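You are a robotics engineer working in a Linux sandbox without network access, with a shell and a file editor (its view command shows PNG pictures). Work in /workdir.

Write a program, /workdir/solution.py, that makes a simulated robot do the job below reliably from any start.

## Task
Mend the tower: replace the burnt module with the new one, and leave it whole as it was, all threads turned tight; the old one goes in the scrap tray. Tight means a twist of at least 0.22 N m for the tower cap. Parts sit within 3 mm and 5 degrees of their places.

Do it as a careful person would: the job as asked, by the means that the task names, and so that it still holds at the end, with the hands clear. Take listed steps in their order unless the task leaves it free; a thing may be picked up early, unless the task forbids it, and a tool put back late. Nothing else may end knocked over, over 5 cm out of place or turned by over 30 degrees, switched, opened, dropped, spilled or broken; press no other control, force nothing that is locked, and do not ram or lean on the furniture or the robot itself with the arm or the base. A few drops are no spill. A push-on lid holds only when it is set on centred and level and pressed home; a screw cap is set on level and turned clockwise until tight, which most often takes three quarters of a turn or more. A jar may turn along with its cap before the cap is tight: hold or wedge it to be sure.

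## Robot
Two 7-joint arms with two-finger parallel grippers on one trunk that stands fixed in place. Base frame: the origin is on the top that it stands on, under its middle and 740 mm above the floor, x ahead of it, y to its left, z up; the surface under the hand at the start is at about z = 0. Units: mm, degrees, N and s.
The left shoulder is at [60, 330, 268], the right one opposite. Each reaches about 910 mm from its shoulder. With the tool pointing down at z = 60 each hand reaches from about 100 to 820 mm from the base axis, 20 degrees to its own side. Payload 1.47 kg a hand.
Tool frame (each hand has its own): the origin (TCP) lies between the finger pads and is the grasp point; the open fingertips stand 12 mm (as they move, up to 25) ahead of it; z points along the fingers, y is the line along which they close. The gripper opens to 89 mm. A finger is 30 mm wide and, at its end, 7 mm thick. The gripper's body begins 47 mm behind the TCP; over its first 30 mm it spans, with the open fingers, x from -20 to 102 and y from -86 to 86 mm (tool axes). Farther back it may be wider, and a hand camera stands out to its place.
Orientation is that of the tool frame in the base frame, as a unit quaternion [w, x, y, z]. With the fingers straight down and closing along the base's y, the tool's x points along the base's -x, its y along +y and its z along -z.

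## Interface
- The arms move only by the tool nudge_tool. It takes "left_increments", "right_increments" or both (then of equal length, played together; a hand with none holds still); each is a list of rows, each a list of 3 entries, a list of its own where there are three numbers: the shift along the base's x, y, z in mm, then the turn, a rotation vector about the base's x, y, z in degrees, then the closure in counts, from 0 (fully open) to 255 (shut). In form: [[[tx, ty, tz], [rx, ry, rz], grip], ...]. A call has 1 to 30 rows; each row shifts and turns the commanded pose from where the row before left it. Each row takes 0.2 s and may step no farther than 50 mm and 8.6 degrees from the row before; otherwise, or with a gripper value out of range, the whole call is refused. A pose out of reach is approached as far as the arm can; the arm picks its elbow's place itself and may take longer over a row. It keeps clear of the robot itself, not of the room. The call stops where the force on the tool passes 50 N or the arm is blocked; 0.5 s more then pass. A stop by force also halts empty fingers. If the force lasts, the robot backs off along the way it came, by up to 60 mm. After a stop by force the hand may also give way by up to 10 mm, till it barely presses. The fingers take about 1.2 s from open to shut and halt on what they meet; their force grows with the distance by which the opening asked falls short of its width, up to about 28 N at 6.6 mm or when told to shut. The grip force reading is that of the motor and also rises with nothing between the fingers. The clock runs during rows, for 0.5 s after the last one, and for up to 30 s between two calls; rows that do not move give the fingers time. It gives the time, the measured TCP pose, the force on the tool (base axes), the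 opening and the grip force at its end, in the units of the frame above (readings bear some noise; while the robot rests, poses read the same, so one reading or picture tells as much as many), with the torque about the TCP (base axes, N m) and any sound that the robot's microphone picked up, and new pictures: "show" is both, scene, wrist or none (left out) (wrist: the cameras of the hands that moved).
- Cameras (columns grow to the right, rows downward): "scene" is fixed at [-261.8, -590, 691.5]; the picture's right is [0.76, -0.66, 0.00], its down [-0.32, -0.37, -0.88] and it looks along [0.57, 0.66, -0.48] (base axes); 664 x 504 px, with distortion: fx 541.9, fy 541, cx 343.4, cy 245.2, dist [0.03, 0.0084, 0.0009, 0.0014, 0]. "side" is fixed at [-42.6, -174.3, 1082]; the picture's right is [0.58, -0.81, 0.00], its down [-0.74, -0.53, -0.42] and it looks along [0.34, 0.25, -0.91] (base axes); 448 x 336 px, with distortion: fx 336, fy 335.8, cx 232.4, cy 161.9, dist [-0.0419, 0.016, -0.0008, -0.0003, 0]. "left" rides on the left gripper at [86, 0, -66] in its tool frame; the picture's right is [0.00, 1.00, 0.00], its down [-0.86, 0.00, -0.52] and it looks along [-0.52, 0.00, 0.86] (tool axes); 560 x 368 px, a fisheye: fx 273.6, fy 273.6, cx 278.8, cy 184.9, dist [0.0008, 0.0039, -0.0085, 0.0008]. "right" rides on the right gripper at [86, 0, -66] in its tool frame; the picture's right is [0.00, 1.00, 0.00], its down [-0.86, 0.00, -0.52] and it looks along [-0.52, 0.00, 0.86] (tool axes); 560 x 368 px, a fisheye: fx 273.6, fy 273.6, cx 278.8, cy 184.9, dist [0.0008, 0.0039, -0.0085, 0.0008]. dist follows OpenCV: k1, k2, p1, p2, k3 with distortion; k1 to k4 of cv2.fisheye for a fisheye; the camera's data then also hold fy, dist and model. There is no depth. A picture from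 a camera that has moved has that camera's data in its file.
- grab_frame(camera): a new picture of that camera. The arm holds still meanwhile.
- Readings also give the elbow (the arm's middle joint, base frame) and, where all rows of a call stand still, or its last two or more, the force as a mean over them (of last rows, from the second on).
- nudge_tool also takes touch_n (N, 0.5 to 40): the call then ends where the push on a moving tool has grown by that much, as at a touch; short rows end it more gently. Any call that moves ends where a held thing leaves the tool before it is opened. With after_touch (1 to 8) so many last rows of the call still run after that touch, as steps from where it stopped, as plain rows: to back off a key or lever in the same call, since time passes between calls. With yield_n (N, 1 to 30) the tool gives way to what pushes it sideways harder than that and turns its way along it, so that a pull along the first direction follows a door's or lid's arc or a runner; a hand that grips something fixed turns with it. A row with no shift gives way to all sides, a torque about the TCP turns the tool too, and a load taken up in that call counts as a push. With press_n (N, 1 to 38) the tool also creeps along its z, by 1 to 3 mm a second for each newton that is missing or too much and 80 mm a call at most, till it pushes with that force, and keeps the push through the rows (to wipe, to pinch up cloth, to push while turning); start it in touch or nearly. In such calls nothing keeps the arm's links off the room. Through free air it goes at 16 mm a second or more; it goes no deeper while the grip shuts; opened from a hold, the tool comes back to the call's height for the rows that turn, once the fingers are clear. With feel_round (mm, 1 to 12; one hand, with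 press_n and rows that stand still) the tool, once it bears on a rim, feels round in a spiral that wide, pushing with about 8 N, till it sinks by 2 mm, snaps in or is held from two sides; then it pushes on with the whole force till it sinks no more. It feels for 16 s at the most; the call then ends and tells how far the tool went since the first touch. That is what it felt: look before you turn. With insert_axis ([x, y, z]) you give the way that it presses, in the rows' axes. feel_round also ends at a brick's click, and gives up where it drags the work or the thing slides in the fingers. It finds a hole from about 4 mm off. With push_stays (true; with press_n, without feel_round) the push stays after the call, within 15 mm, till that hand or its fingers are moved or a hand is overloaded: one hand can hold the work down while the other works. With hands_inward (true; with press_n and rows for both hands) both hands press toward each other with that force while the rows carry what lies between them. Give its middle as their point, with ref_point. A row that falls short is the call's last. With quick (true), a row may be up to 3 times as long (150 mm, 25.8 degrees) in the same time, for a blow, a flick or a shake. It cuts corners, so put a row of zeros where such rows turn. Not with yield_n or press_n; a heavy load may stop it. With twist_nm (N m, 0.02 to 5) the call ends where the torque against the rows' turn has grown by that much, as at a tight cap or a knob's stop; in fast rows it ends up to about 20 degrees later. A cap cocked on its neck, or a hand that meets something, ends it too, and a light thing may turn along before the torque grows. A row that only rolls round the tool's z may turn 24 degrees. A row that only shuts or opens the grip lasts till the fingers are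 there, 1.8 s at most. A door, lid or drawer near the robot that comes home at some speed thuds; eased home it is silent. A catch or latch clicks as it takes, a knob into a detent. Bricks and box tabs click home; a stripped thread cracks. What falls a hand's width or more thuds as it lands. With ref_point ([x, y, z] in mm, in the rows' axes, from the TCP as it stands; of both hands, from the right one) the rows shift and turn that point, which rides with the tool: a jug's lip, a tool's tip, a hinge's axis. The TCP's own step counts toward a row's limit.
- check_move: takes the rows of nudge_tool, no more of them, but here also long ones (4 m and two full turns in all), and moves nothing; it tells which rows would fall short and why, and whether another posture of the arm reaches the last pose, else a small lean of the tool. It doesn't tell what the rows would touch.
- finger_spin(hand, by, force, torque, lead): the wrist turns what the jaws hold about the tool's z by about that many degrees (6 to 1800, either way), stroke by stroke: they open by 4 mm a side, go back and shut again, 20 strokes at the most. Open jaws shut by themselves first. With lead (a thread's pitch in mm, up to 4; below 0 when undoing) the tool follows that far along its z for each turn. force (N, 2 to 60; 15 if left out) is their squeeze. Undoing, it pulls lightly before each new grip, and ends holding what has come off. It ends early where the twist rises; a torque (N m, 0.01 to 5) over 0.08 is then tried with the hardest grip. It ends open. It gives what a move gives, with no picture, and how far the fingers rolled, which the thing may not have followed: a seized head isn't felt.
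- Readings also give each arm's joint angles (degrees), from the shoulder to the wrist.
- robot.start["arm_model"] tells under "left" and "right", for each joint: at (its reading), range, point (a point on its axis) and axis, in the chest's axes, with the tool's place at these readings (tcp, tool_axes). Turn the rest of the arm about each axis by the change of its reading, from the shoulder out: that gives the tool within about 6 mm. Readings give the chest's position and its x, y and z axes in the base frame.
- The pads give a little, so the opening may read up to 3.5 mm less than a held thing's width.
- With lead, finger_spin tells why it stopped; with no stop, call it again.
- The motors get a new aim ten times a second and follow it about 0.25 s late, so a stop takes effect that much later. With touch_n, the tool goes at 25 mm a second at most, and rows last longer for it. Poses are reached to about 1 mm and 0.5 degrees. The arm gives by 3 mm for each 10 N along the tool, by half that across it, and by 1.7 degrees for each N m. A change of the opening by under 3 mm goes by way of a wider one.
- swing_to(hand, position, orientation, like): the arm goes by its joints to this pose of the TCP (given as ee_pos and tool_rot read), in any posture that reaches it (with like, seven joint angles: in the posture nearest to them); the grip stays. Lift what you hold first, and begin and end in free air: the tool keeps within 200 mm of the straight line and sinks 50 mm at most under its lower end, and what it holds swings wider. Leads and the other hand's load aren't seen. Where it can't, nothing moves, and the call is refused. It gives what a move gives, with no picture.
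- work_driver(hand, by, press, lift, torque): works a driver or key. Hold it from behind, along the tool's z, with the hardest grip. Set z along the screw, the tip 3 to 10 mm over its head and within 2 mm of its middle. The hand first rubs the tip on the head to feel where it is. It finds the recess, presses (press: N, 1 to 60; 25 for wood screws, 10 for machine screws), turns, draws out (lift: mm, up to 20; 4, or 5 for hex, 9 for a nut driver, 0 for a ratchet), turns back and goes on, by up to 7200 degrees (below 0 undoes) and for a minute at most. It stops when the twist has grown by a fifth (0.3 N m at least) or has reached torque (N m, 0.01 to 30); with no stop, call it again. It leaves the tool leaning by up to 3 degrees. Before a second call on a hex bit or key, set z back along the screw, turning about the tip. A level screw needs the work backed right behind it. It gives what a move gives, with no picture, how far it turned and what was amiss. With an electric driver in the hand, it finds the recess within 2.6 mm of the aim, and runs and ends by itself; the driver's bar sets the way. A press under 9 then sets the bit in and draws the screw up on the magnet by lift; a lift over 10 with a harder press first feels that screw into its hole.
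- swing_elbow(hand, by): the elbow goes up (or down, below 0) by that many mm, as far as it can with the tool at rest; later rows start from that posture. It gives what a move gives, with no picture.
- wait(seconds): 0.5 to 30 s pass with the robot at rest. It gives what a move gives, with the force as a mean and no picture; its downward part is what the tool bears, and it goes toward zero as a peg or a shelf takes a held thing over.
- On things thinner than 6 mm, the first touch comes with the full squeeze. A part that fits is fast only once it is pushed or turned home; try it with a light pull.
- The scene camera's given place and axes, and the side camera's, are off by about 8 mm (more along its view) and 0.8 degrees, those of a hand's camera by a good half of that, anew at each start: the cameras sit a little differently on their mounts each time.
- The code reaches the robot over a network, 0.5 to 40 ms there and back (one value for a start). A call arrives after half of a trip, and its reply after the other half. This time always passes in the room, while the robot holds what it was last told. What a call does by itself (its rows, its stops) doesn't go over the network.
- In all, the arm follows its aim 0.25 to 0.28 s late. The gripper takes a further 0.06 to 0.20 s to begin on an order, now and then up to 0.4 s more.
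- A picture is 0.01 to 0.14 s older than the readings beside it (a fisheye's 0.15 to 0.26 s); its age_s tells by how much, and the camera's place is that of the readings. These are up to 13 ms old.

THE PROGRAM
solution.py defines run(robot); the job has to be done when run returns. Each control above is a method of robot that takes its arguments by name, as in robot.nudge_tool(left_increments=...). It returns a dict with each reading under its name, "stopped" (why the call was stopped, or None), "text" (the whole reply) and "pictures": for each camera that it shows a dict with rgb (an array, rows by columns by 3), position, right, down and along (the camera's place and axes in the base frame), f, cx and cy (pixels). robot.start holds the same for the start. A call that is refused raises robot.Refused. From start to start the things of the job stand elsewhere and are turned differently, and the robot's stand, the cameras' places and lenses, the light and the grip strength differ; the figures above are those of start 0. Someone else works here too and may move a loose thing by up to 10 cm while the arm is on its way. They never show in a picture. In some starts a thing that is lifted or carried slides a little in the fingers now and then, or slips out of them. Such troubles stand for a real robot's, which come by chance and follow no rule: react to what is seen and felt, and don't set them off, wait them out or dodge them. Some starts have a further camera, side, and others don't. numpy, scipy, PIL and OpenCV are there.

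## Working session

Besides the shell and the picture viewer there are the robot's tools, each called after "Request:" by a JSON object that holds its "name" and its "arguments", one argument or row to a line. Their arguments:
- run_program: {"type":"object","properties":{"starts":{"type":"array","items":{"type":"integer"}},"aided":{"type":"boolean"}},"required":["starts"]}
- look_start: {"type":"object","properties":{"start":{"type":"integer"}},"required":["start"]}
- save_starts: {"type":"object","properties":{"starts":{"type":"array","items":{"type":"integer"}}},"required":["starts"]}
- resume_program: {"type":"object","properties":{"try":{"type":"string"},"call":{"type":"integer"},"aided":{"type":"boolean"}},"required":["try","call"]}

Start 0 reads:
time_s: 0.0
left_ee_pos: [421.7, 452.0, 369.6]
left_tool_rot: [0.0, 0.0, 1.0, 0.0]
left_ft_force: [0.0, 1.3, -0.8]
left_wrist_torque: [-0.03, -0.01, -0.01]
left_opening: 89.0
left_grip_force: 0.0
left_joint angles: [-59.2, -22.2, 31.9, 111.8, 11.5, 87.4, 150.2]
left_elbow: [46.7, 255.3, 555.2]
right_ee_pos: [434.0, -330.1, 369.8]
right_tool_rot: [0.0, 0.0, 1.0, 0.0]
right_ft_force: [-0.4, 0.4, -0.4]
right_wrist_torque: [-0.02, 0.01, -0.02]
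right_opening: 88.8
right_grip_force: 0.0
right_joint angles: [88.8, -51.6, -52.0, 109.9, -39.5, 104.0, -140.9]
right_elbow: [98.4, -542.1, 475.3]
chest position: [-0.1, 0.1, 267.9]
chest axes: [[1.0, 0.0, 0.0], [0.0, 1.0, 0.0], [0.0, 0.0, 1.0]]
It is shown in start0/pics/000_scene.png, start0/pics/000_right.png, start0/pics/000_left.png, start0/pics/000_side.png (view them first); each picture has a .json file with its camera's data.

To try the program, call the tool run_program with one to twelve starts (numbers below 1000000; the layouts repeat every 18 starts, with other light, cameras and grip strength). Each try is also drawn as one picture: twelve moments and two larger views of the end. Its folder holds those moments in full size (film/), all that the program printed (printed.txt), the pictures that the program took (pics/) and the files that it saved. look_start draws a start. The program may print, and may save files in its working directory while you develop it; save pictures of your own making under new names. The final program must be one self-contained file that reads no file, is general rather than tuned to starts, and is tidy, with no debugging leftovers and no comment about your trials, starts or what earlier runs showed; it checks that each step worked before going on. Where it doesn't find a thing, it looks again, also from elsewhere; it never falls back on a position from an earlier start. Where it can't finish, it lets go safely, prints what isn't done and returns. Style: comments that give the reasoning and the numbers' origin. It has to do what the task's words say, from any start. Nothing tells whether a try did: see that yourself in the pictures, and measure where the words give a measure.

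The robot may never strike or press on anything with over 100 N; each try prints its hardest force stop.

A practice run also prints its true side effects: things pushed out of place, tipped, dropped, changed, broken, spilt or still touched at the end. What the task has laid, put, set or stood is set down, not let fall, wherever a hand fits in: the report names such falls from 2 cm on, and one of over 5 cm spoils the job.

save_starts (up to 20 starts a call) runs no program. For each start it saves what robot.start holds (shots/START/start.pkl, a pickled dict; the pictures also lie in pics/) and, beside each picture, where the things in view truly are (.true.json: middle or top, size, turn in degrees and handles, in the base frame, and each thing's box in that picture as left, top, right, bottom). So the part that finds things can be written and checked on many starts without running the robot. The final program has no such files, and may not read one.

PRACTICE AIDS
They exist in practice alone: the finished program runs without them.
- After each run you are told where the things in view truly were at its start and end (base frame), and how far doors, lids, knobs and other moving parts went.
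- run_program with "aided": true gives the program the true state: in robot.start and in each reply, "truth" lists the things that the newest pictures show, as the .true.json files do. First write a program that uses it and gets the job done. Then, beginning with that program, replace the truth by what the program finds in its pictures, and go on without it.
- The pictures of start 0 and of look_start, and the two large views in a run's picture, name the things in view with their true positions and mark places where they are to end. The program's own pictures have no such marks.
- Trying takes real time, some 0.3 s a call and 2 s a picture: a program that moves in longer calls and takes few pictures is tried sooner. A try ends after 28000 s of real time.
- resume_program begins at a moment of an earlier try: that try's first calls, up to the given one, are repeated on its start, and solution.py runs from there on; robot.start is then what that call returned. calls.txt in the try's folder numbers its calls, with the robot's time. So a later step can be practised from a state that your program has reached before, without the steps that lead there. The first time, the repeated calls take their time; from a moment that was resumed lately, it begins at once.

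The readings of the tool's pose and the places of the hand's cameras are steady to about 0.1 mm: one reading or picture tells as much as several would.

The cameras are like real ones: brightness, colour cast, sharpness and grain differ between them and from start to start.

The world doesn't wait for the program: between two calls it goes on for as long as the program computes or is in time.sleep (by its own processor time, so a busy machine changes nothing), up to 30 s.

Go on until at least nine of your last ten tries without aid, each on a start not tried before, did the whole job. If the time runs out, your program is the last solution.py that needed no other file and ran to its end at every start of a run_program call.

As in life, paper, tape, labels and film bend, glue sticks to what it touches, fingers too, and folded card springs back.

```bash
cd /workdir; ls -laR . | head -60; cat start0/pics/*.json; nproc; free -g; python3 -c "import cv2, scipy, numpy; print(cv2.__version__, scipy.__version__, numpy.__version__)"
```

```text
.:
total 16
drwxr-xr-x  4 agent agent 4096 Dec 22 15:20 .
drwxr-xr-x 22 root  root  4096 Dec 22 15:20 ..
drwxr-xr-x  2 agent agent 4096 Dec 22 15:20 pics
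drwxr-xr-x  3 agent agent 4096 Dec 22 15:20 start0

./pics:
total 8
drwxr-xr-x 2 agent agent 4096 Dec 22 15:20 .
drwxr-xr-x 4 agent agent 4096 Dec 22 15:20 ..

./start0:
total 12
drwxr-xr-x 3 agent agent 4096 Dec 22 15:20 .
drwxr-xr-x 4 agent agent 4096 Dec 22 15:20 ..
drwxr-xr-x 2 agent agent 4096 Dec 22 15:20 pics

./start0/pics:
total 1100
drwxr-xr-x 2 agent agent   4096 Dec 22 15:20 .
drwxr-xr-x 3 agent agent   4096 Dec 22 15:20 ..
-rw-r--r-- 1 agent agent    267 Jan  1  1970 000_left.json
-rw-r--r-- 1 agent agent 250600 Jan  1  1970 000_left.png
-rw-r--r-- 1 agent agent    266 Jan  1  1970 000_right.json
-rw-r--r-- 1 agent agent 240641 Jan  1  1970 000_right.png
-rw-r--r-- 1 agent agent    272 Jan  1  1970 000_scene.json
-rw-r--r-- 1 agent agent 395936 Jan  1  1970 000_scene.png
-rw-r--r-- 1 agent agent    276 Jan  1  1970 000_side.json
-rw-r--r-- 1 agent agent 205181 Jan  1  1970 000_side.png
{"position": [335.7, 452.0, 436.4], "right": [0.0002, 1.0, -0.0004], "down": [0.8561, -0.0, 0.5168], "along": [0.5168, -0.0004, -0.8561], "f": 273.6, "cx": 278.8, "cy": 184.9, "fy": 273.6, "dist": [0.0008, 0.0039, -0.0085, 0.0008], "model": "fisheye", "age_s": 0.216}{"position": [346.3, -330.2, 435.5], "right": [0.0002, 1.0, 0.0002], "down": [0.8562, -0.0003, 0.5167], "along": [0.5167, 0.0, -0.8562], "f": 273.6, "cx": 278.8, "cy": 184.9, "fy": 273.6, "dist": [0.0008, 0.0039, -0.0085, 0.0008], "model": "fisheye", "age_s": 0.179}{"position": [-261.8, -590.0, 691.5], "right": [0.7555, -0.6551, 0.0], "down": [-0.3167, -0.3652, -0.8754], "along": [0.5735, 0.6614, -0.4834], "f": 541.9, "cx": 343.4, "cy": 245.2, "fy": 541.0, "dist": [0.03, 0.0084, 0.0009, 0.0014, 0], "model": "radial", "age_s": 0.036}{"position": [-42.6, -174.3, 1082.0], "right": [0.5818, -0.8133, 0.0], "down": [-0.7375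, -0.5276, -0.4216], "along": [0.3429, 0.2453, -0.9068], "f": 336.0, "cx": 232.4, "cy": 161.9, "fy": 335.8, "dist": [-0.0419, 0.016, -0.0008, -0.0003, 0], "model": "radial", "age_s": 0.015}2
               total        used        free      shared  buff/cache   available
Mem:               3           0           3           0           0           3
Swap:              0           0           0
4.12.0 1.16.1 2.3.5
```

View /workdir/start0/pics/000_scene.png

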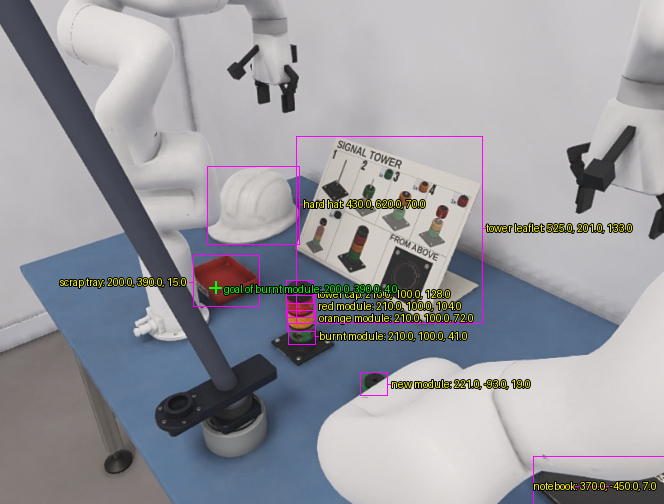

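View /workdir/start0/pics/000_right.png

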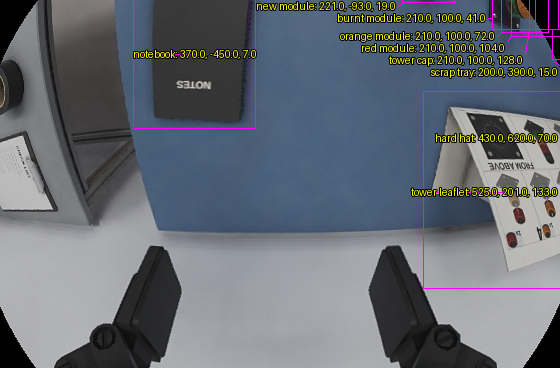

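View /workdir/start0/pics/000_left.png

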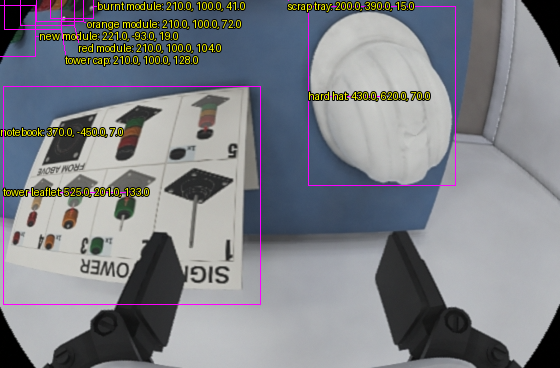

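View /workdir/start0/pics/000_side.png

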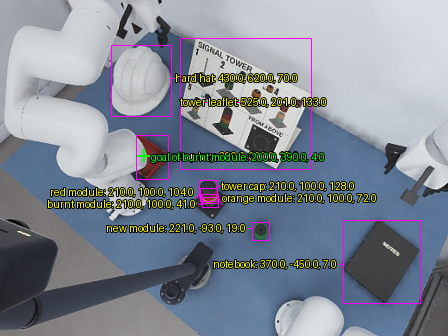

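Request:
{"name": "save_starts", "arguments": {
  "starts": [0,1,2,3,4,5,6,7,8,9,10,11,12,13,14,15,16,17]
}}

```text
shots/0: start.pkl, pics/000_scene.true.json, pics/000_right.true.json, pics/000_left.true.json, pics/000_side.true.json
shots/1: start.pkl, pics/000_scene.true.json, pics/000_right.true.json, pics/000_left.true.json, pics/000_side.true.json
shots/2: start.pkl, pics/000_scene.true.json, pics/000_right.true.json, pics/000_left.true.json, pics/000_side.true.json
shots/3: start.pkl, pics/000_scene.true.json, pics/000_right.true.json, pics/000_left.true.json, pics/000_side.true.json
shots/4: start.pkl, pics/000_scene.true.json, pics/000_right.true.json, pics/000_left.true.json, pics/000_side.true.json
shots/5: start.pkl, pics/000_scene.true.json, pics/000_right.true.json, pics/000_left.true.json, pics/000_side.true.json
shots/6: start.pkl, pics/000_scene.true.json, pics/000_right.true.json, pics/000_left.true.json, pics/000_side.true.json
shots/7: start.pkl, pics/000_scene.true.json, pics/000_right.true.json, pics/000_left.true.json, pics/000_side.true.json
shots/8: start.pkl, pics/000_scene.true.json, pics/000_right.true.json, pics/000_left.true.json, pics/000_side.true.json
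shots/9: start.pkl, pics/000_scene.true.json, pics/000_right.true.json, pics/000_left.true.json, pics/000_side.true.json
shots/10: start.pkl, pics/000_scene.true.json, pics/000_right.true.json, pics/000_left.true.json, pics/000_side.true.json
shots/11: start.pkl, pics/000_scene.true.json, pics/000_right.true.json, pics/000_left.true.json, pics/000_side.true.json
shots/12: start.pkl, pics/000_scene.true.json, pics/000_right.true.json, pics/000_left.true.json, pics/000_side.true.json
shots/13: start.pkl, pics/000_scene.true.json, pics/000_right.true.json, pics/000_left.true.json, pics/000_side.true.json
shots/14: start.pkl, pics/000_scene.true.json, pics/000_right.true.json, pics/000_left.true.json, pics/000_side.true.json
shots/15: start.pkl, pics/000_scene.true.json, pics/000_right.true.json, pics/000_left.true.json, pics/000_side.true.json
shots/16: start.pkl, pics/000_scene.true.json, pics/000_right.true.json, pics/000_left.true.json, pics/000_side.true.json
shots/17: start.pkl, pics/000_scene.true.json, pics/000_right.true.json, pics/000_left.true.json, pics/000_side.true.json
```

```bash
cd /workdir; ls shots/0 shots/0/pics; cat shots/0/pics/000_scene.true.json; echo; python3 -c "
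import pickle
d=pickle.load(open('shots/0/start.pkl','rb'))
for k,v in d.items():
    if k=='pictures':
        for c,p in v.items(): print(c,{kk:(vv if kk!='rgb' else vv.shape) for kk,vv in p.items()})
    else: print(k,repr(v))
"
```

```text
shots/0:
pics
start.pkl

shots/0/pics:
000_left.json
000_left.png
000_left.true.json
000_right.json
000_right.png
000_right.true.json
000_scene.json
000_scene.png
000_scene.true.json
000_side.json
000_side.png
000_side.true.json
{"time_s": 0.0, "things": [{"name": "new module", "centre": [221.0, -93.0, 19.0], "size": [50.0, 50.0, 37.0], "yaw": 39.0, "tilt": 0, "foot_top_z": [0.0, 37.0], "box": [360, 372, 387, 395]}, {"name": "orange module", "centre": [210.0, 100.0, 72.0], "size": [50.0, 50.0, 37.0], "yaw": -90.0, "tilt": 0, "foot_top_z": [54.0, 91.0], "box": [287, 310, 315, 331]}, {"name": "red module", "centre": [210.0, 100.0, 104.0], "size": [50.0, 50.0, 37.0], "yaw": -90.0, "tilt": 0, "foot_top_z": [86.0, 123.0], "box": [286, 295, 314, 317]}, {"name": "tower cap", "centre": [210.0, 100.0, 128.0], "size": [50.0, 50.0, 21.0], "yaw": -90.0, "tilt": 0, "foot_top_z": [118.0, 139.0], "box": [286, 280, 313, 303]}, {"name": "burnt module", "centre": [210.0, 100.0, 41.0], "size": [50.0, 50.0, 37.0], "yaw": -90.0, "tilt": 0, "foot_top_z": [22.0, 59.0], "box": [288, 323, 315, 344]}, {"name": "scrap", "top": [200.0, 390.0, 4.0], "size": [134.0, 104.0], "yaw": -90.0}, {"name": "hard hat", "centre": [430.0, 620.0, 70.0], "size": [225.0, 286.0, 140.0], "yaw": -70.0, "tilt": 0, "foot_top_z": [0.0, 141.0], "box": [207, 166, 299, 244]}, {"name": "notebook", "centre": [370.0, -450.0, 7.0], "size": [155.0, 210.0, 13.0], "yaw": -96.0, "tilt": 0, "foot_top_z": [0.0, 13.0], "box": [533, 456, 695, 512]}, {"name": "tower leaflet", "centre": [525.0, 201.0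, 133.0], "size": [420.0, 193.0, 265.0], "yaw": -87.0, "tilt": 0, "foot_top_z": [0.0, 265.0], "box": [296, 136, 482, 323]}, {"name": "scrap tray", "centre": [200.0, 390.0, 15.0], "size": [140.0, 110.0, 30.0], "yaw": -90.0, "tilt": 0, "foot_top_z": [0.0, 30.0], "box": [193, 255, 259, 306]}]}
stopped None
text 'time_s: 0.0\nleft_ee_pos: [421.7, 452.0, 369.6]\nleft_tool_rot: [0.0, 0.0, 1.0, 0.0]\nleft_ft_force: [0.0, 1.3, -0.8]\nleft_wrist_torque: [-0.03, -0.01, -0.01]\nleft_opening: 89.0\nleft_grip_force: 0.0\nleft_joint angles: [-59.2, -22.2, 31.9, 111.8, 11.5, 87.4, 150.2]\nleft_elbow: [46.7, 255.3, 555.2]\nright_ee_pos: [434.0, -330.1, 369.8]\nright_tool_rot: [0.0, 0.0, 1.0, 0.0]\nright_ft_force: [-0.4, 0.4, -0.4]\nright_wrist_torque: [-0.02, 0.01, -0.02]\nright_opening: 88.8\nright_grip_force: 0.0\nright_joint angles: [88.8, -51.6, -52.0, 109.9, -39.5, 104.0, -140.9]\nright_elbow: [98.4, -542.1, 475.3]\nchest position: [-0.1, 0.1, 267.9]\nchest axes: [[1.0, 0.0, 0.0], [0.0, 1.0, 0.0], [0.0, 0.0, 1.0]]'
time_s 0.0
left_ee_pos [421.7, 452.0, 369.6]
left_tool_rot [0.0, 0.0, 1.0, 0.0]
left_ft_force [0.0, 1.3, -0.8]
left_wrist_torque [-0.03, -0.01, -0.01]
left_opening 89.0
left_grip_force 0.0
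left_joint angles [-59.2, -22.2, 31.9, 111.8, 11.5, 87.4, 150.2]
left_elbow [46.7, 255.3, 555.2]
right_ee_pos [434.0, -330.1, 369.8]
right_tool_rot [0.0, 0.0, 1.0, 0.0]
right_ft_force [-0.4, 0.4, -0.4]
right_wrist_torque [-0.02, 0.01, -0.02]
right_opening 88.8
right_grip_force 0.0
right_joint angles [88.8, -51.6, -52.0, 109.9, -39.5, 104.0, -140.9]
right_elbow [98.4, -542.1, 475.3]
chest position [-0.1, 0.1, 267.9]
chest axes [[1.0, 0.0, 0.0], [0.0, 1.0, 0.0], [0.0, 0.0, 1.0]]
scene {'position': array([-261.8, -590. ,  691.5]), 'right': array([ 0.7555, -0.6551,  0.    ]), 'down': array([-0.3167, -0.3652, -0.8754]), 'along': array([ 0.5735,  0.6614, -0.4834]), 'f': 541.9, 'cx': 343.4, 'cy': 245.2, 'fy': 541.0, 'dist': array([0.03  , 0.0084, 0.0009, 0.0014, 0.    ]), 'model': 'radial', 'age_s': 0.036, 'rgb': (504, 664, 3)}
right {'position': array([ 346.3, -330.2,  435.5]), 'right': array([2.e-04, 1.e+00, 2.e-04]), 'down': array([ 8.562e-01, -3.000e-04,  5.167e-01]), 'along': array([ 0.5167,  0.    , -0.8562]), 'f': 273.6, 'cx': 278.8, 'cy': 184.9, 'fy': 273.6, 'dist': array([ 0.0008,  0.0039, -0.0085,  0.0008]), 'model': 'fisheye', 'age_s': 0.179, 'rgb': (368, 560, 3)}
left {'position': array([335.7, 452. , 436.4]), 'right': array([ 2.e-04,  1.e+00, -4.e-04]), 'down': array([ 0.8561, -0.    ,  0.5168]), 'along': array([ 5.168e-01, -4.000e-04, -8.561e-01]), 'f': 273.6, 'cx': 278.8, 'cy': 184.9, 'fy': 273.6, 'dist': array([ 0.0008,  0.0039, -0.0085,  0.0008]), 'model': 'fisheye', 'age_s': 0.216, 'rgb': (368, 560, 3)}
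side {'position': array([ -42.6, -174.3, 1082. ]), 'right': array([ 0.5818, -0.8133,  0.    ]), 'down': array([-0.7375, -0.5276, -0.4216]), 'along': array([ 0.3429,  0.2453, -0.9068]), 'f': 336.0, 'cx': 232.4, 'cy': 161.9, 'fy': 335.8, 'dist': array([-0.0419,  0.016 , -0.0008, -0.0003,  0.    ]), 'model': 'radial', 'age_s': 0.015, 'rgb': (336, 448, 3)}
arm_model {'left': {'at': [-59.21, -22.21, 31.92, 111.78, 11.54, 87.39, 150.22], 'range': [[-175.0, 175.0], [-116.0, 118.0], [-175.0, 175.0], [-3.0, 181.0], [-175.0, 175.0], [-95.0, 178.0], [-175.0, 175.0]], 'point': [[60.0, 330.0, 0.0], [60.0, 330.0, 0.0], [3.3, 234.8, 271.3], [48.3, 256.1, 288.1], [355.9, 414.3, 348.4], [355.9, 414.3, 348.4], [421.9, 452.0, 251.4]], 'axis': [[0.0, 0.0, -1.0], [-0.8591, 0.5118, 0.0], [0.1935, 0.3247, -0.9258], [-0.4787, 0.8549, 0.1998], [-0.8671, -0.4961, 0.0456], [-0.4966, 0.868, 0.0], [0.0, 0.0, 1.0]], 'slides': [False, False, False, False, False, False, False], 'tcp': [421.9, 452.0, 101.6], 'tool_axes': [[-1.0, 0.0001, 0.0], [0.0001, 1.0, 0.0], [0.0, 0.0, -1.0]]}, 'right': {'at': [88.82, -51.55, -51.97, 109.92, -39.47, 103.98, -140.9], 'range': [[-175.0, 175.0], [-116.0, 118.0], [-175.0, 175.0], [-3.0, 181.0], [-175.0, 175.0], [-95.0, 178.0], [-175.0, 175.0]], 'point': [[60.0, -330.0, 0.0], [60.0, -330.0, 0.0], [55.3, -559.4, 182.2], [97.0, -540.2, 207.6], [374.9, -378.0, 348.4], [374.9, -378.0, 348.4], [433.9, -330.1, 251.4]], 'axis': [[0.0, 0.0, 1.0], [-0.9998, 0.0205, 0.0], [-0.0161, -0.783, 0.6218], [-0.6059, 0.5023, 0.6169], [0.7532, 0.6117, 0.2418], [-0.6304, 0.7763, 0.0], [0.0002, 0.0002, -1.0]], 'slides': [False, False, False, False, False, False, False], 'tcp': [433.9, -330.0, 101.6], 'tool_axes': [[-1.0, 0.0003, -0.0002], [0.0003, 1.0, 0.0002], [0.0002, 0.0002, -1.0]]}}
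```

```bash
cd /workdir; cat > dump.py <<'E'
import pickle,json,glob,sys
for s in map(int,sys.argv[1:]):
    d=pickle.load(open(f'shots/{s}/start.pkl','rb'))
    T={}
    for f in glob.glob(f'shots/{s}/pics/*.true.json'):
        for t in json.load(open(f))['things']: T[t['name']]=t
    print('== start',s,[k for k in ('scene','side') if k in d],d['left_ee_pos'],d['right_ee_pos'],d['left_tool_rot'],d['right_tool_rot'],d['chest position'], d['scene']['position'], d['scene']['rgb'].shape,d['left']['rgb'].shape,d['left']['f'], d['left']['model'] if 'model' in d['left'] else None)
    for n in sorted(T):
        t=T[n]; print('   ',n,{k:v for k,v in t.items() if k not in('name','box')})
E
python3 dump.py $(seq 0 17)
```

```text
Traceback (most recent call last):
  File "/workdir/dump.py", line 7, in <module>
    print('== start',s,[k for k in ('scene','side') if k in d],d['left_ee_pos'],d['right_ee_pos'],d['left_tool_rot'],d['right_tool_rot'],d['chest position'], d['scene']['position'], d['scene']['rgb'].shape,d['left']['rgb'].shape,d['left']['f'], d['left']['model'] if 'model' in d['left'] else None)
                                                                                                                                                              ~^^^^^^^^^
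KeyError: 'scene'
```

```bash
cd /workdir; mkdir -p v; python3 -c "
import pickle,cv2,numpy as np
for g in range(3):
    ims=[]
    for s in range(g*6,g*6+6):
        d=pickle.load(open(f'shots/{s}/start.pkl','rb'))
        im=cv2.resize(d['scene']['rgb'][:,:,::-1],(664,504)).copy()
        cv2.putText(im,str(s),(5,25),0,1,(0,255,255),2)
        ims.append(im)
    cv2.imwrite(f'v/sc{g}.png',np.vstack([np.hstack(ims[:3]),np.hstack(ims[3:])]))
"
```

```text
Traceback (most recent call last):
  File "<string>", line 7, in <module>
    im=cv2.resize(d['scene']['rgb'][:,:,::-1],(664,504)).copy()
                  ~^^^^^^^^^
KeyError: 'scene'
```

View /workdir/v/sc0.png

```text
The path /workdir/v/sc0.png does not exist. Please provide a valid path.
```

```bash
cd /workdir; cat > dump.py <<'E'
import pickle,json,glob,sys
for s in map(int,sys.argv[1:]):
    d=pickle.load(open(f'shots/{s}/start.pkl','rb')); P=d['pictures']
    T={}
    for f in glob.glob(f'shots/{s}/pics/*.true.json'):
        for t in json.load(open(f))['things']: T[t['name']]=t
    print('== start',s,list(P),d['left_ee_pos'],d['right_ee_pos'],d['chest position'], P['scene']['position'], P['scene']['rgb'].shape,P['left']['rgb'].shape,P['left']['f'], P['left'].get('model'))
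    for n in sorted(T):
        t=T[n]
        if n=='scrap': continue
        print('   ',n,[int(x) for x in t['centre']],[int(x) for x in t['size']],int(t['yaw']),[int(x) for x in t['foot_top_z']], t.get('handles',''))
E
python3 dump.py $(seq 0 17)
```

```text
== start 0 ['scene', 'right', 'left', 'side'] [421.7, 452.0, 369.6] [434.0, -330.1, 369.8] [-0.1, 0.1, 267.9] [-261.8 -590.   691.5] (504, 664, 3) (368, 560, 3) 273.6 fisheye
    burnt module [210, 100, 41] [50, 50, 37] -90 [22, 59] 
    hard hat [430, 620, 70] [225, 286, 140] -70 [0, 141] 
    new module [221, -93, 19] [50, 50, 37] 39 [0, 37] 
    notebook [370, -450, 7] [155, 210, 13] -96 [0, 13] 
    orange module [210, 100, 72] [50, 50, 37] -90 [54, 91] 
    red module [210, 100, 104] [50, 50, 37] -90 [86, 123] 
    scrap tray [200, 390, 15] [140, 110, 30] -90 [0, 30] 
    tower cap [210, 100, 128] [50, 50, 21] -90 [118, 139] 
    tower leaflet [525, 201, 133] [420, 193, 265] -87 [0, 265] 
== start 1 ['scene', 'right', 'left', 'side'] [526.8, 88.5, 353.8] [326.0, -217.2, 399.4] [-0.1, 0.0, 267.9] [ 203.4 1071.5  799.6] (504, 664, 3) (368, 560, 3) 273.6 fisheye
    burnt module [210, -50, 41] [50, 50, 37] -90 [22, 59] 
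    new module [217, -253, 19] [50, 50, 37] -165 [0, 37] 
    orange module [210, -50, 72] [50, 50, 37] -90 [54, 91] 
    red module [210, -50, 104] [50, 50, 37] -90 [86, 123] 
    tower cap [210, -50, 128] [50, 50, 21] -90 [118, 139] 
    tower leaflet [521, -108, 133] [420, 193, 265] -108 [0, 265] 
== start 2 ['scene', 'right', 'left', 'side'] [363.1, 146.4, 380.5] [375.3, -112.4, 416.1] [0.2, -0.2, 267.9] [-337.3  317.1  968.9] (504, 664, 3) (368, 560, 3) 273.6 fisheye
    burnt module [400, 40, 41] [50, 50, 37] 180 [22, 59] 
    new module [293, -9, 19] [50, 50, 37] 12 [0, 37] 
    orange module [400, 40, 72] [50, 50, 37] 180 [54, 91] 
    red module [400, 40, 104] [50, 50, 37] -180 [86, 123] 
    tower cap [400, 40, 128] [50, 50, 21] -180 [118, 139] 
    tower leaflet [478, -272, 133] [420, 193, 265] -161 [0, 265] 
== start 3 ['scene', 'right', 'left', 'side'] [372.5, 383.6, 392.1] [389.3, 43.0, 339.0] [0.2, 0.2, 268.1] [101.5 920.8 687.8] (504, 664, 3) (368, 560, 3) 273.6 fisheye
    burnt module [260, 200, 41] [50, 50, 37] -90 [22, 59] 
    new module [240, -63, 19] [50, 50, 37] 133 [0, 37] 
    orange module [260, 200, 72] [50, 50, 37] -90 [54, 91] 
    red module [260, 200, 104] [50, 50, 37] -90 [86, 123] 
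    scrap tray [250, 490, 15] [140, 110, 30] -90 [0, 30] 
    tower cap [260, 200, 128] [50, 50, 21] -90 [118, 139] 
    tower leaflet [572, 321, 133] [420, 193, 265] -104 [0, 265] 
== start 4 ['scene', 'right', 'left', 'side'] [421.4, 501.5, 329.0] [391.4, 5.2, 407.9] [0.1, 0.1, 268.1] [ -58.8 -294.3  836.1] (504, 664, 3) (368, 560, 3) 273.6 fisheye
    burnt module [260, 200, 41] [50, 50, 37] -90 [22, 59] 
    hard hat [480, 720, 70] [225, 286, 140] -70 [0, 141] 
    new module [201, -23, 19] [50, 50, 37] 163 [0, 37] 
    orange module [260, 200, 72] [50, 50, 37] -90 [54, 91] 
    red module [260, 200, 104] [50, 50, 37] -90 [86, 123] 
    scrap tray [250, 490, 15] [140, 110, 30] -90 [0, 30] 
    tower cap [260, 200, 128] [50, 50, 21] -90 [118, 139] 
    tower leaflet [537, 174, 133] [420, 193, 265] -73 [0, 265] 
== start 5 ['scene', 'right', 'left', 'side'] [461.1, 480.3, 350.7] [391.1, 20.2, 390.2] [0.1, -0.0, 267.9] [-159.2 -228.8  838.9] (504, 664, 3) (368, 560, 3) 273.6 fisheye
    burnt module [210, 200, 41] [50, 50, 37] -90 [22, 59] 
    hard hat [430, 720, 70] [225, 286, 140] -70 [0, 141] 
    new module [343, -76, 19] [50, 50, 37] -83 [0, 37] 
    orange module [210, 200, 72] [50, 50, 37] -90 [54, 91] 
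    red module [210, 200, 104] [50, 50, 37] -90 [86, 123] 
    scrap tray [200, 490, 15] [140, 110, 30] -90 [0, 30] 
    tower cap [210, 200, 128] [50, 50, 21] -90 [118, 139] 
    tower leaflet [541, 278, 133] [420, 193, 265] -89 [0, 265] 
== start 6 ['scene', 'right', 'left', 'side'] [346.5, 539.0, 346.1] [462.3, 19.0, 330.8] [-0.1, -0.1, 268.0] [-369.6 -407.9  964.1] (504, 664, 3) (368, 560, 3) 273.6 fisheye
    burnt module [260, 200, 41] [50, 50, 37] -90 [22, 59] 
    hard hat [480, 720, 70] [225, 286, 140] -70 [0, 141] 
    new module [221, -5, 19] [50, 50, 37] -153 [0, 37] 
    orange module [260, 200, 72] [50, 50, 37] -90 [54, 91] 
    red module [260, 200, 104] [50, 50, 37] -90 [86, 123] 
    scrap tray [250, 490, 15] [140, 110, 30] -90 [0, 30] 
    tower cap [260, 200, 128] [50, 50, 21] -90 [118, 139] 
    tower leaflet [587, 293, 133] [420, 193, 265] -109 [0, 265] 
== start 7 ['scene', 'right', 'left', 'side'] [398.0, 428.9, 340.2] [315.4, 56.4, 385.1] [0.2, -0.2, 268.0] [-88.1 758.5 859.5] (504, 664, 3) (368, 560, 3) 273.6 fisheye
    burnt module [260, 300, 41] [50, 50, 37] -90 [22, 59] 
    new module [270, 212, 19] [50, 50, 37] 62 [0, 37] 
    orange module [260, 300, 72] [50, 50, 37] -90 [54, 91] 
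    red module [260, 300, 104] [50, 50, 37] -90 [86, 123] 
    scrap tray [250, 590, 15] [140, 110, 30] -90 [0, 30] 
    tower cap [260, 300, 128] [50, 50, 21] -90 [118, 139] 
    tower leaflet [452, 365, 133] [420, 193, 265] -87 [0, 265] 
== start 8 ['scene', 'right', 'left', 'side'] [317.0, -46.2, 389.4] [365.7, -470.5, 388.9] [0.0, 0.1, 267.9] [-183.6  455.1 1202.9] (504, 664, 3) (368, 560, 3) 273.6 fisheye
    burnt module [160, -200, 41] [50, 50, 37] -90 [22, 59] 
    new module [199, -339, 19] [50, 50, 37] -172 [0, 37] 
    orange module [160, -200, 72] [50, 50, 37] -90 [54, 91] 
    red module [160, -200, 104] [50, 50, 37] -90 [86, 123] 
    scrap tray [150, 90, 15] [140, 110, 30] -90 [0, 30] 
    tower cap [160, -200, 128] [50, 50, 21] -90 [118, 139] 
    tower leaflet [455, -297, 133] [420, 193, 265] -107 [0, 265] 
== start 9 ['scene', 'right', 'left', 'side'] [385.5, 432.2, 414.6] [316.7, 49.1, 411.1] [-0.2, -0.0, 267.9] [ -61.5 -253.8  839.9] (504, 664, 3) (368, 560, 3) 273.6 fisheye
    burnt module [260, 200, 41] [50, 50, 37] -90 [22, 59] 
    new module [195, 69, 19] [50, 50, 37] 109 [0, 37] 
    orange module [260, 200, 72] [50, 50, 37] -90 [54, 91] 
    red module [260, 200, 104] [50, 50, 37] -90 [86, 123] 
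    scrap tray [250, 490, 15] [140, 110, 30] -90 [0, 30] 
    tower cap [260, 200, 128] [50, 50, 21] -90 [118, 139] 
    tower leaflet [502, 143, 133] [420, 193, 265] -85 [0, 265] 
== start 10 ['scene', 'right', 'left', 'side'] [358.3, 400.5, 337.3] [391.1, 17.0, 423.2] [0.1, 0.0, 268.0] [ -98.4 -219.   830.2] (504, 664, 3) (368, 560, 3) 273.6 fisheye
    burnt module [210, 250, 41] [50, 50, 37] -90 [22, 59] 
    new module [316, 192, 19] [50, 50, 37] 140 [0, 37] 
    orange module [210, 250, 72] [50, 50, 37] -90 [54, 91] 
    red module [210, 250, 104] [50, 50, 37] -90 [86, 123] 
    scrap tray [200, 540, 15] [140, 110, 30] -90 [0, 30] 
    tower cap [210, 250, 128] [50, 50, 21] -90 [118, 139] 
    tower leaflet [493, 382, 133] [420, 193, 265] -84 [0, 265] 
== start 11 ['scene', 'right', 'left', 'side'] [368.3, 396.2, 408.8] [462.6, 3.9, 367.9] [-0.2, -0.1, 268.1] [114.9 995.7 778.9] (504, 664, 3) (368, 560, 3) 273.6 fisheye
    burnt module [260, 300, 41] [50, 50, 37] -90 [22, 59] 
    new module [215, 120, 19] [50, 50, 37] 175 [0, 37] 
    notebook [420, -250, 7] [155, 210, 13] -96 [0, 13] 
    orange module [260, 300, 72] [50, 50, 37] -90 [54, 91] 
    red module [260, 300, 104] [50, 50, 37] -90 [86, 123] 
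    tower cap [260, 300, 128] [50, 50, 21] -90 [118, 139] 
    tower leaflet [513, 343, 133] [420, 193, 265] -100 [0, 265] 
== start 12 ['scene', 'right', 'left', 'side'] [404.3, 224.9, 316.5] [386.6, -63.3, 332.6] [-0.1, -0.0, 268.2] [1064.1  557.  1137.2] (504, 664, 3) (368, 560, 3) 273.6 fisheye
    burnt module [400, 40, 41] [50, 50, 37] 180 [22, 59] 
    new module [227, 180, 19] [50, 50, 37] 147 [0, 37] 
    orange module [400, 40, 72] [50, 50, 37] 180 [54, 91] 
    red module [400, 40, 104] [50, 50, 37] -180 [86, 123] 
    tower cap [400, 40, 128] [50, 50, 21] -180 [118, 139] 
    tower leaflet [438, -135, 133] [420, 193, 265] -176 [0, 265] 
== start 13 ['scene', 'right', 'left', 'side'] [390.2, -33.8, 319.3] [356.2, -423.0, 337.9] [0.0, -0.0, 268.0] [-307.2 -762.2  703.4] (504, 664, 3) (368, 560, 3) 273.6 fisheye
    burnt module [40, -200, 41] [50, 50, 37] 90 [22, 59] 
    new module [15, 105, 19] [50, 50, 37] -20 [0, 37] 
    orange module [40, -200, 72] [50, 50, 37] 90 [54, 91] 
    red module [40, -200, 104] [50, 50, 37] 90 [86, 123] 
    tower cap [40, -200, 128] [50, 50, 21] 90 [118, 139] 
== start 14 ['scene', 'right', 'left', 'side'] [390.0, -34.4, 293.9] [329.5, -420.2, 370.3] [0.1, -0.0, 268.2] [-237.8  327.5  821.4] (504, 664, 3) (368, 560, 3) 273.6 fisheye
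    burnt module [160, -200, 41] [50, 50, 37] -90 [22, 59] 
    hard hat [380, 320, 70] [225, 286, 140] -70 [0, 141] 
    new module [269, -293, 19] [50, 50, 37] 88 [0, 37] 
    orange module [160, -200, 72] [50, 50, 37] -90 [54, 91] 
    red module [160, -200, 104] [50, 50, 37] -90 [86, 123] 
    scrap tray [150, 90, 15] [140, 110, 30] -90 [0, 30] 
    tower cap [160, -200, 128] [50, 50, 21] -90 [118, 139] 
    tower leaflet [451, -314, 133] [420, 193, 265] -84 [0, 265] 
== start 15 ['scene', 'right', 'left', 'side'] [340.8, 430.9, 386.3] [386.2, 65.2, 342.3] [0.1, -0.1, 267.9] [127.1 866.1 786.6] (504, 664, 3) (368, 560, 3) 273.6 fisheye
    burnt module [210, 150, 41] [50, 50, 37] -90 [22, 59] 
    hard hat [430, 670, 70] [225, 286, 140] -70 [0, 141] 
    new module [191, 68, 19] [50, 50, 37] -92 [0, 37] 
    orange module [210, 150, 72] [50, 50, 37] -90 [54, 91] 
    red module [210, 150, 104] [50, 50, 37] -90 [86, 123] 
    scrap tray [200, 440, 15] [140, 110, 30] -90 [0, 30] 
    tower cap [210, 150, 128] [50, 50, 21] -90 [118, 139] 
    tower leaflet [518, 87, 133] [420, 193, 265] -71 [0, 265] 
== start 16 ['scene', 'right', 'left', 'side'] [284.4, 418.0, 412.8] [316.3, 51.4, 417.0] [-0.1, -0.2, 268.0] [ -84.1 -223.7  789.7] (504, 664, 3) (368, 560, 3) 273.6 fisheye
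    burnt module [260, 200, 41] [50, 50, 37] -90 [22, 59] 
    new module [182, 16, 19] [50, 50, 37] 148 [0, 37] 
    orange module [260, 200, 72] [50, 50, 37] -90 [54, 91] 
    red module [260, 200, 104] [50, 50, 37] -90 [86, 123] 
    scrap tray [250, 490, 15] [140, 110, 30] -90 [0, 30] 
    tower cap [260, 200, 128] [50, 50, 21] -90 [118, 139] 
    tower leaflet [539, 114, 133] [420, 193, 265] -107 [0, 265] 
== start 17 ['scene', 'right', 'left', 'side'] [355.6, 434.9, 373.1] [461.8, 28.8, 335.3] [-0.1, 0.1, 268.0] [ -75.1 -210.2  882.1] (504, 664, 3) (368, 560, 3) 273.6 fisheye
    burnt module [260, 200, 41] [50, 50, 37] -90 [22, 59] 
    hard hat [480, 720, 70] [225, 286, 140] -70 [0, 141] 
    new module [134, -91, 19] [50, 50, 37] 84 [0, 37] 
    orange module [260, 200, 72] [50, 50, 37] -90 [54, 91] 
    red module [260, 200, 104] [50, 50, 37] -90 [86, 123] 
    scrap tray [250, 490, 15] [140, 110, 30] -90 [0, 30] 
    tower cap [260, 200, 128] [50, 50, 21] -90 [118, 139] 
    tower leaflet [537, 71, 133] [420, 193, 265] -108 [0, 265] 
```

```bash
cd /workdir; mkdir -p v; python3 -c "
import pickle,cv2,numpy as np
for g in range(3):
    ims=[]
    for s in range(g*6,g*6+6):
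        d=pickle.load(open(f'shots/{s}/start.pkl','rb'))['pictures']
        im=cv2.resize(d['scene']['rgb'][:,:,::-1],(664,504)).copy()
        cv2.putText(im,str(s),(5,25),0,1,(0,255,255),2)
        ims.append(im)
    cv2.imwrite(f'v/sc{g}.png',np.vstack([np.hstack(ims[:3]),np.hstack(ims[3:])]))
"
```

```text
(no output)
```

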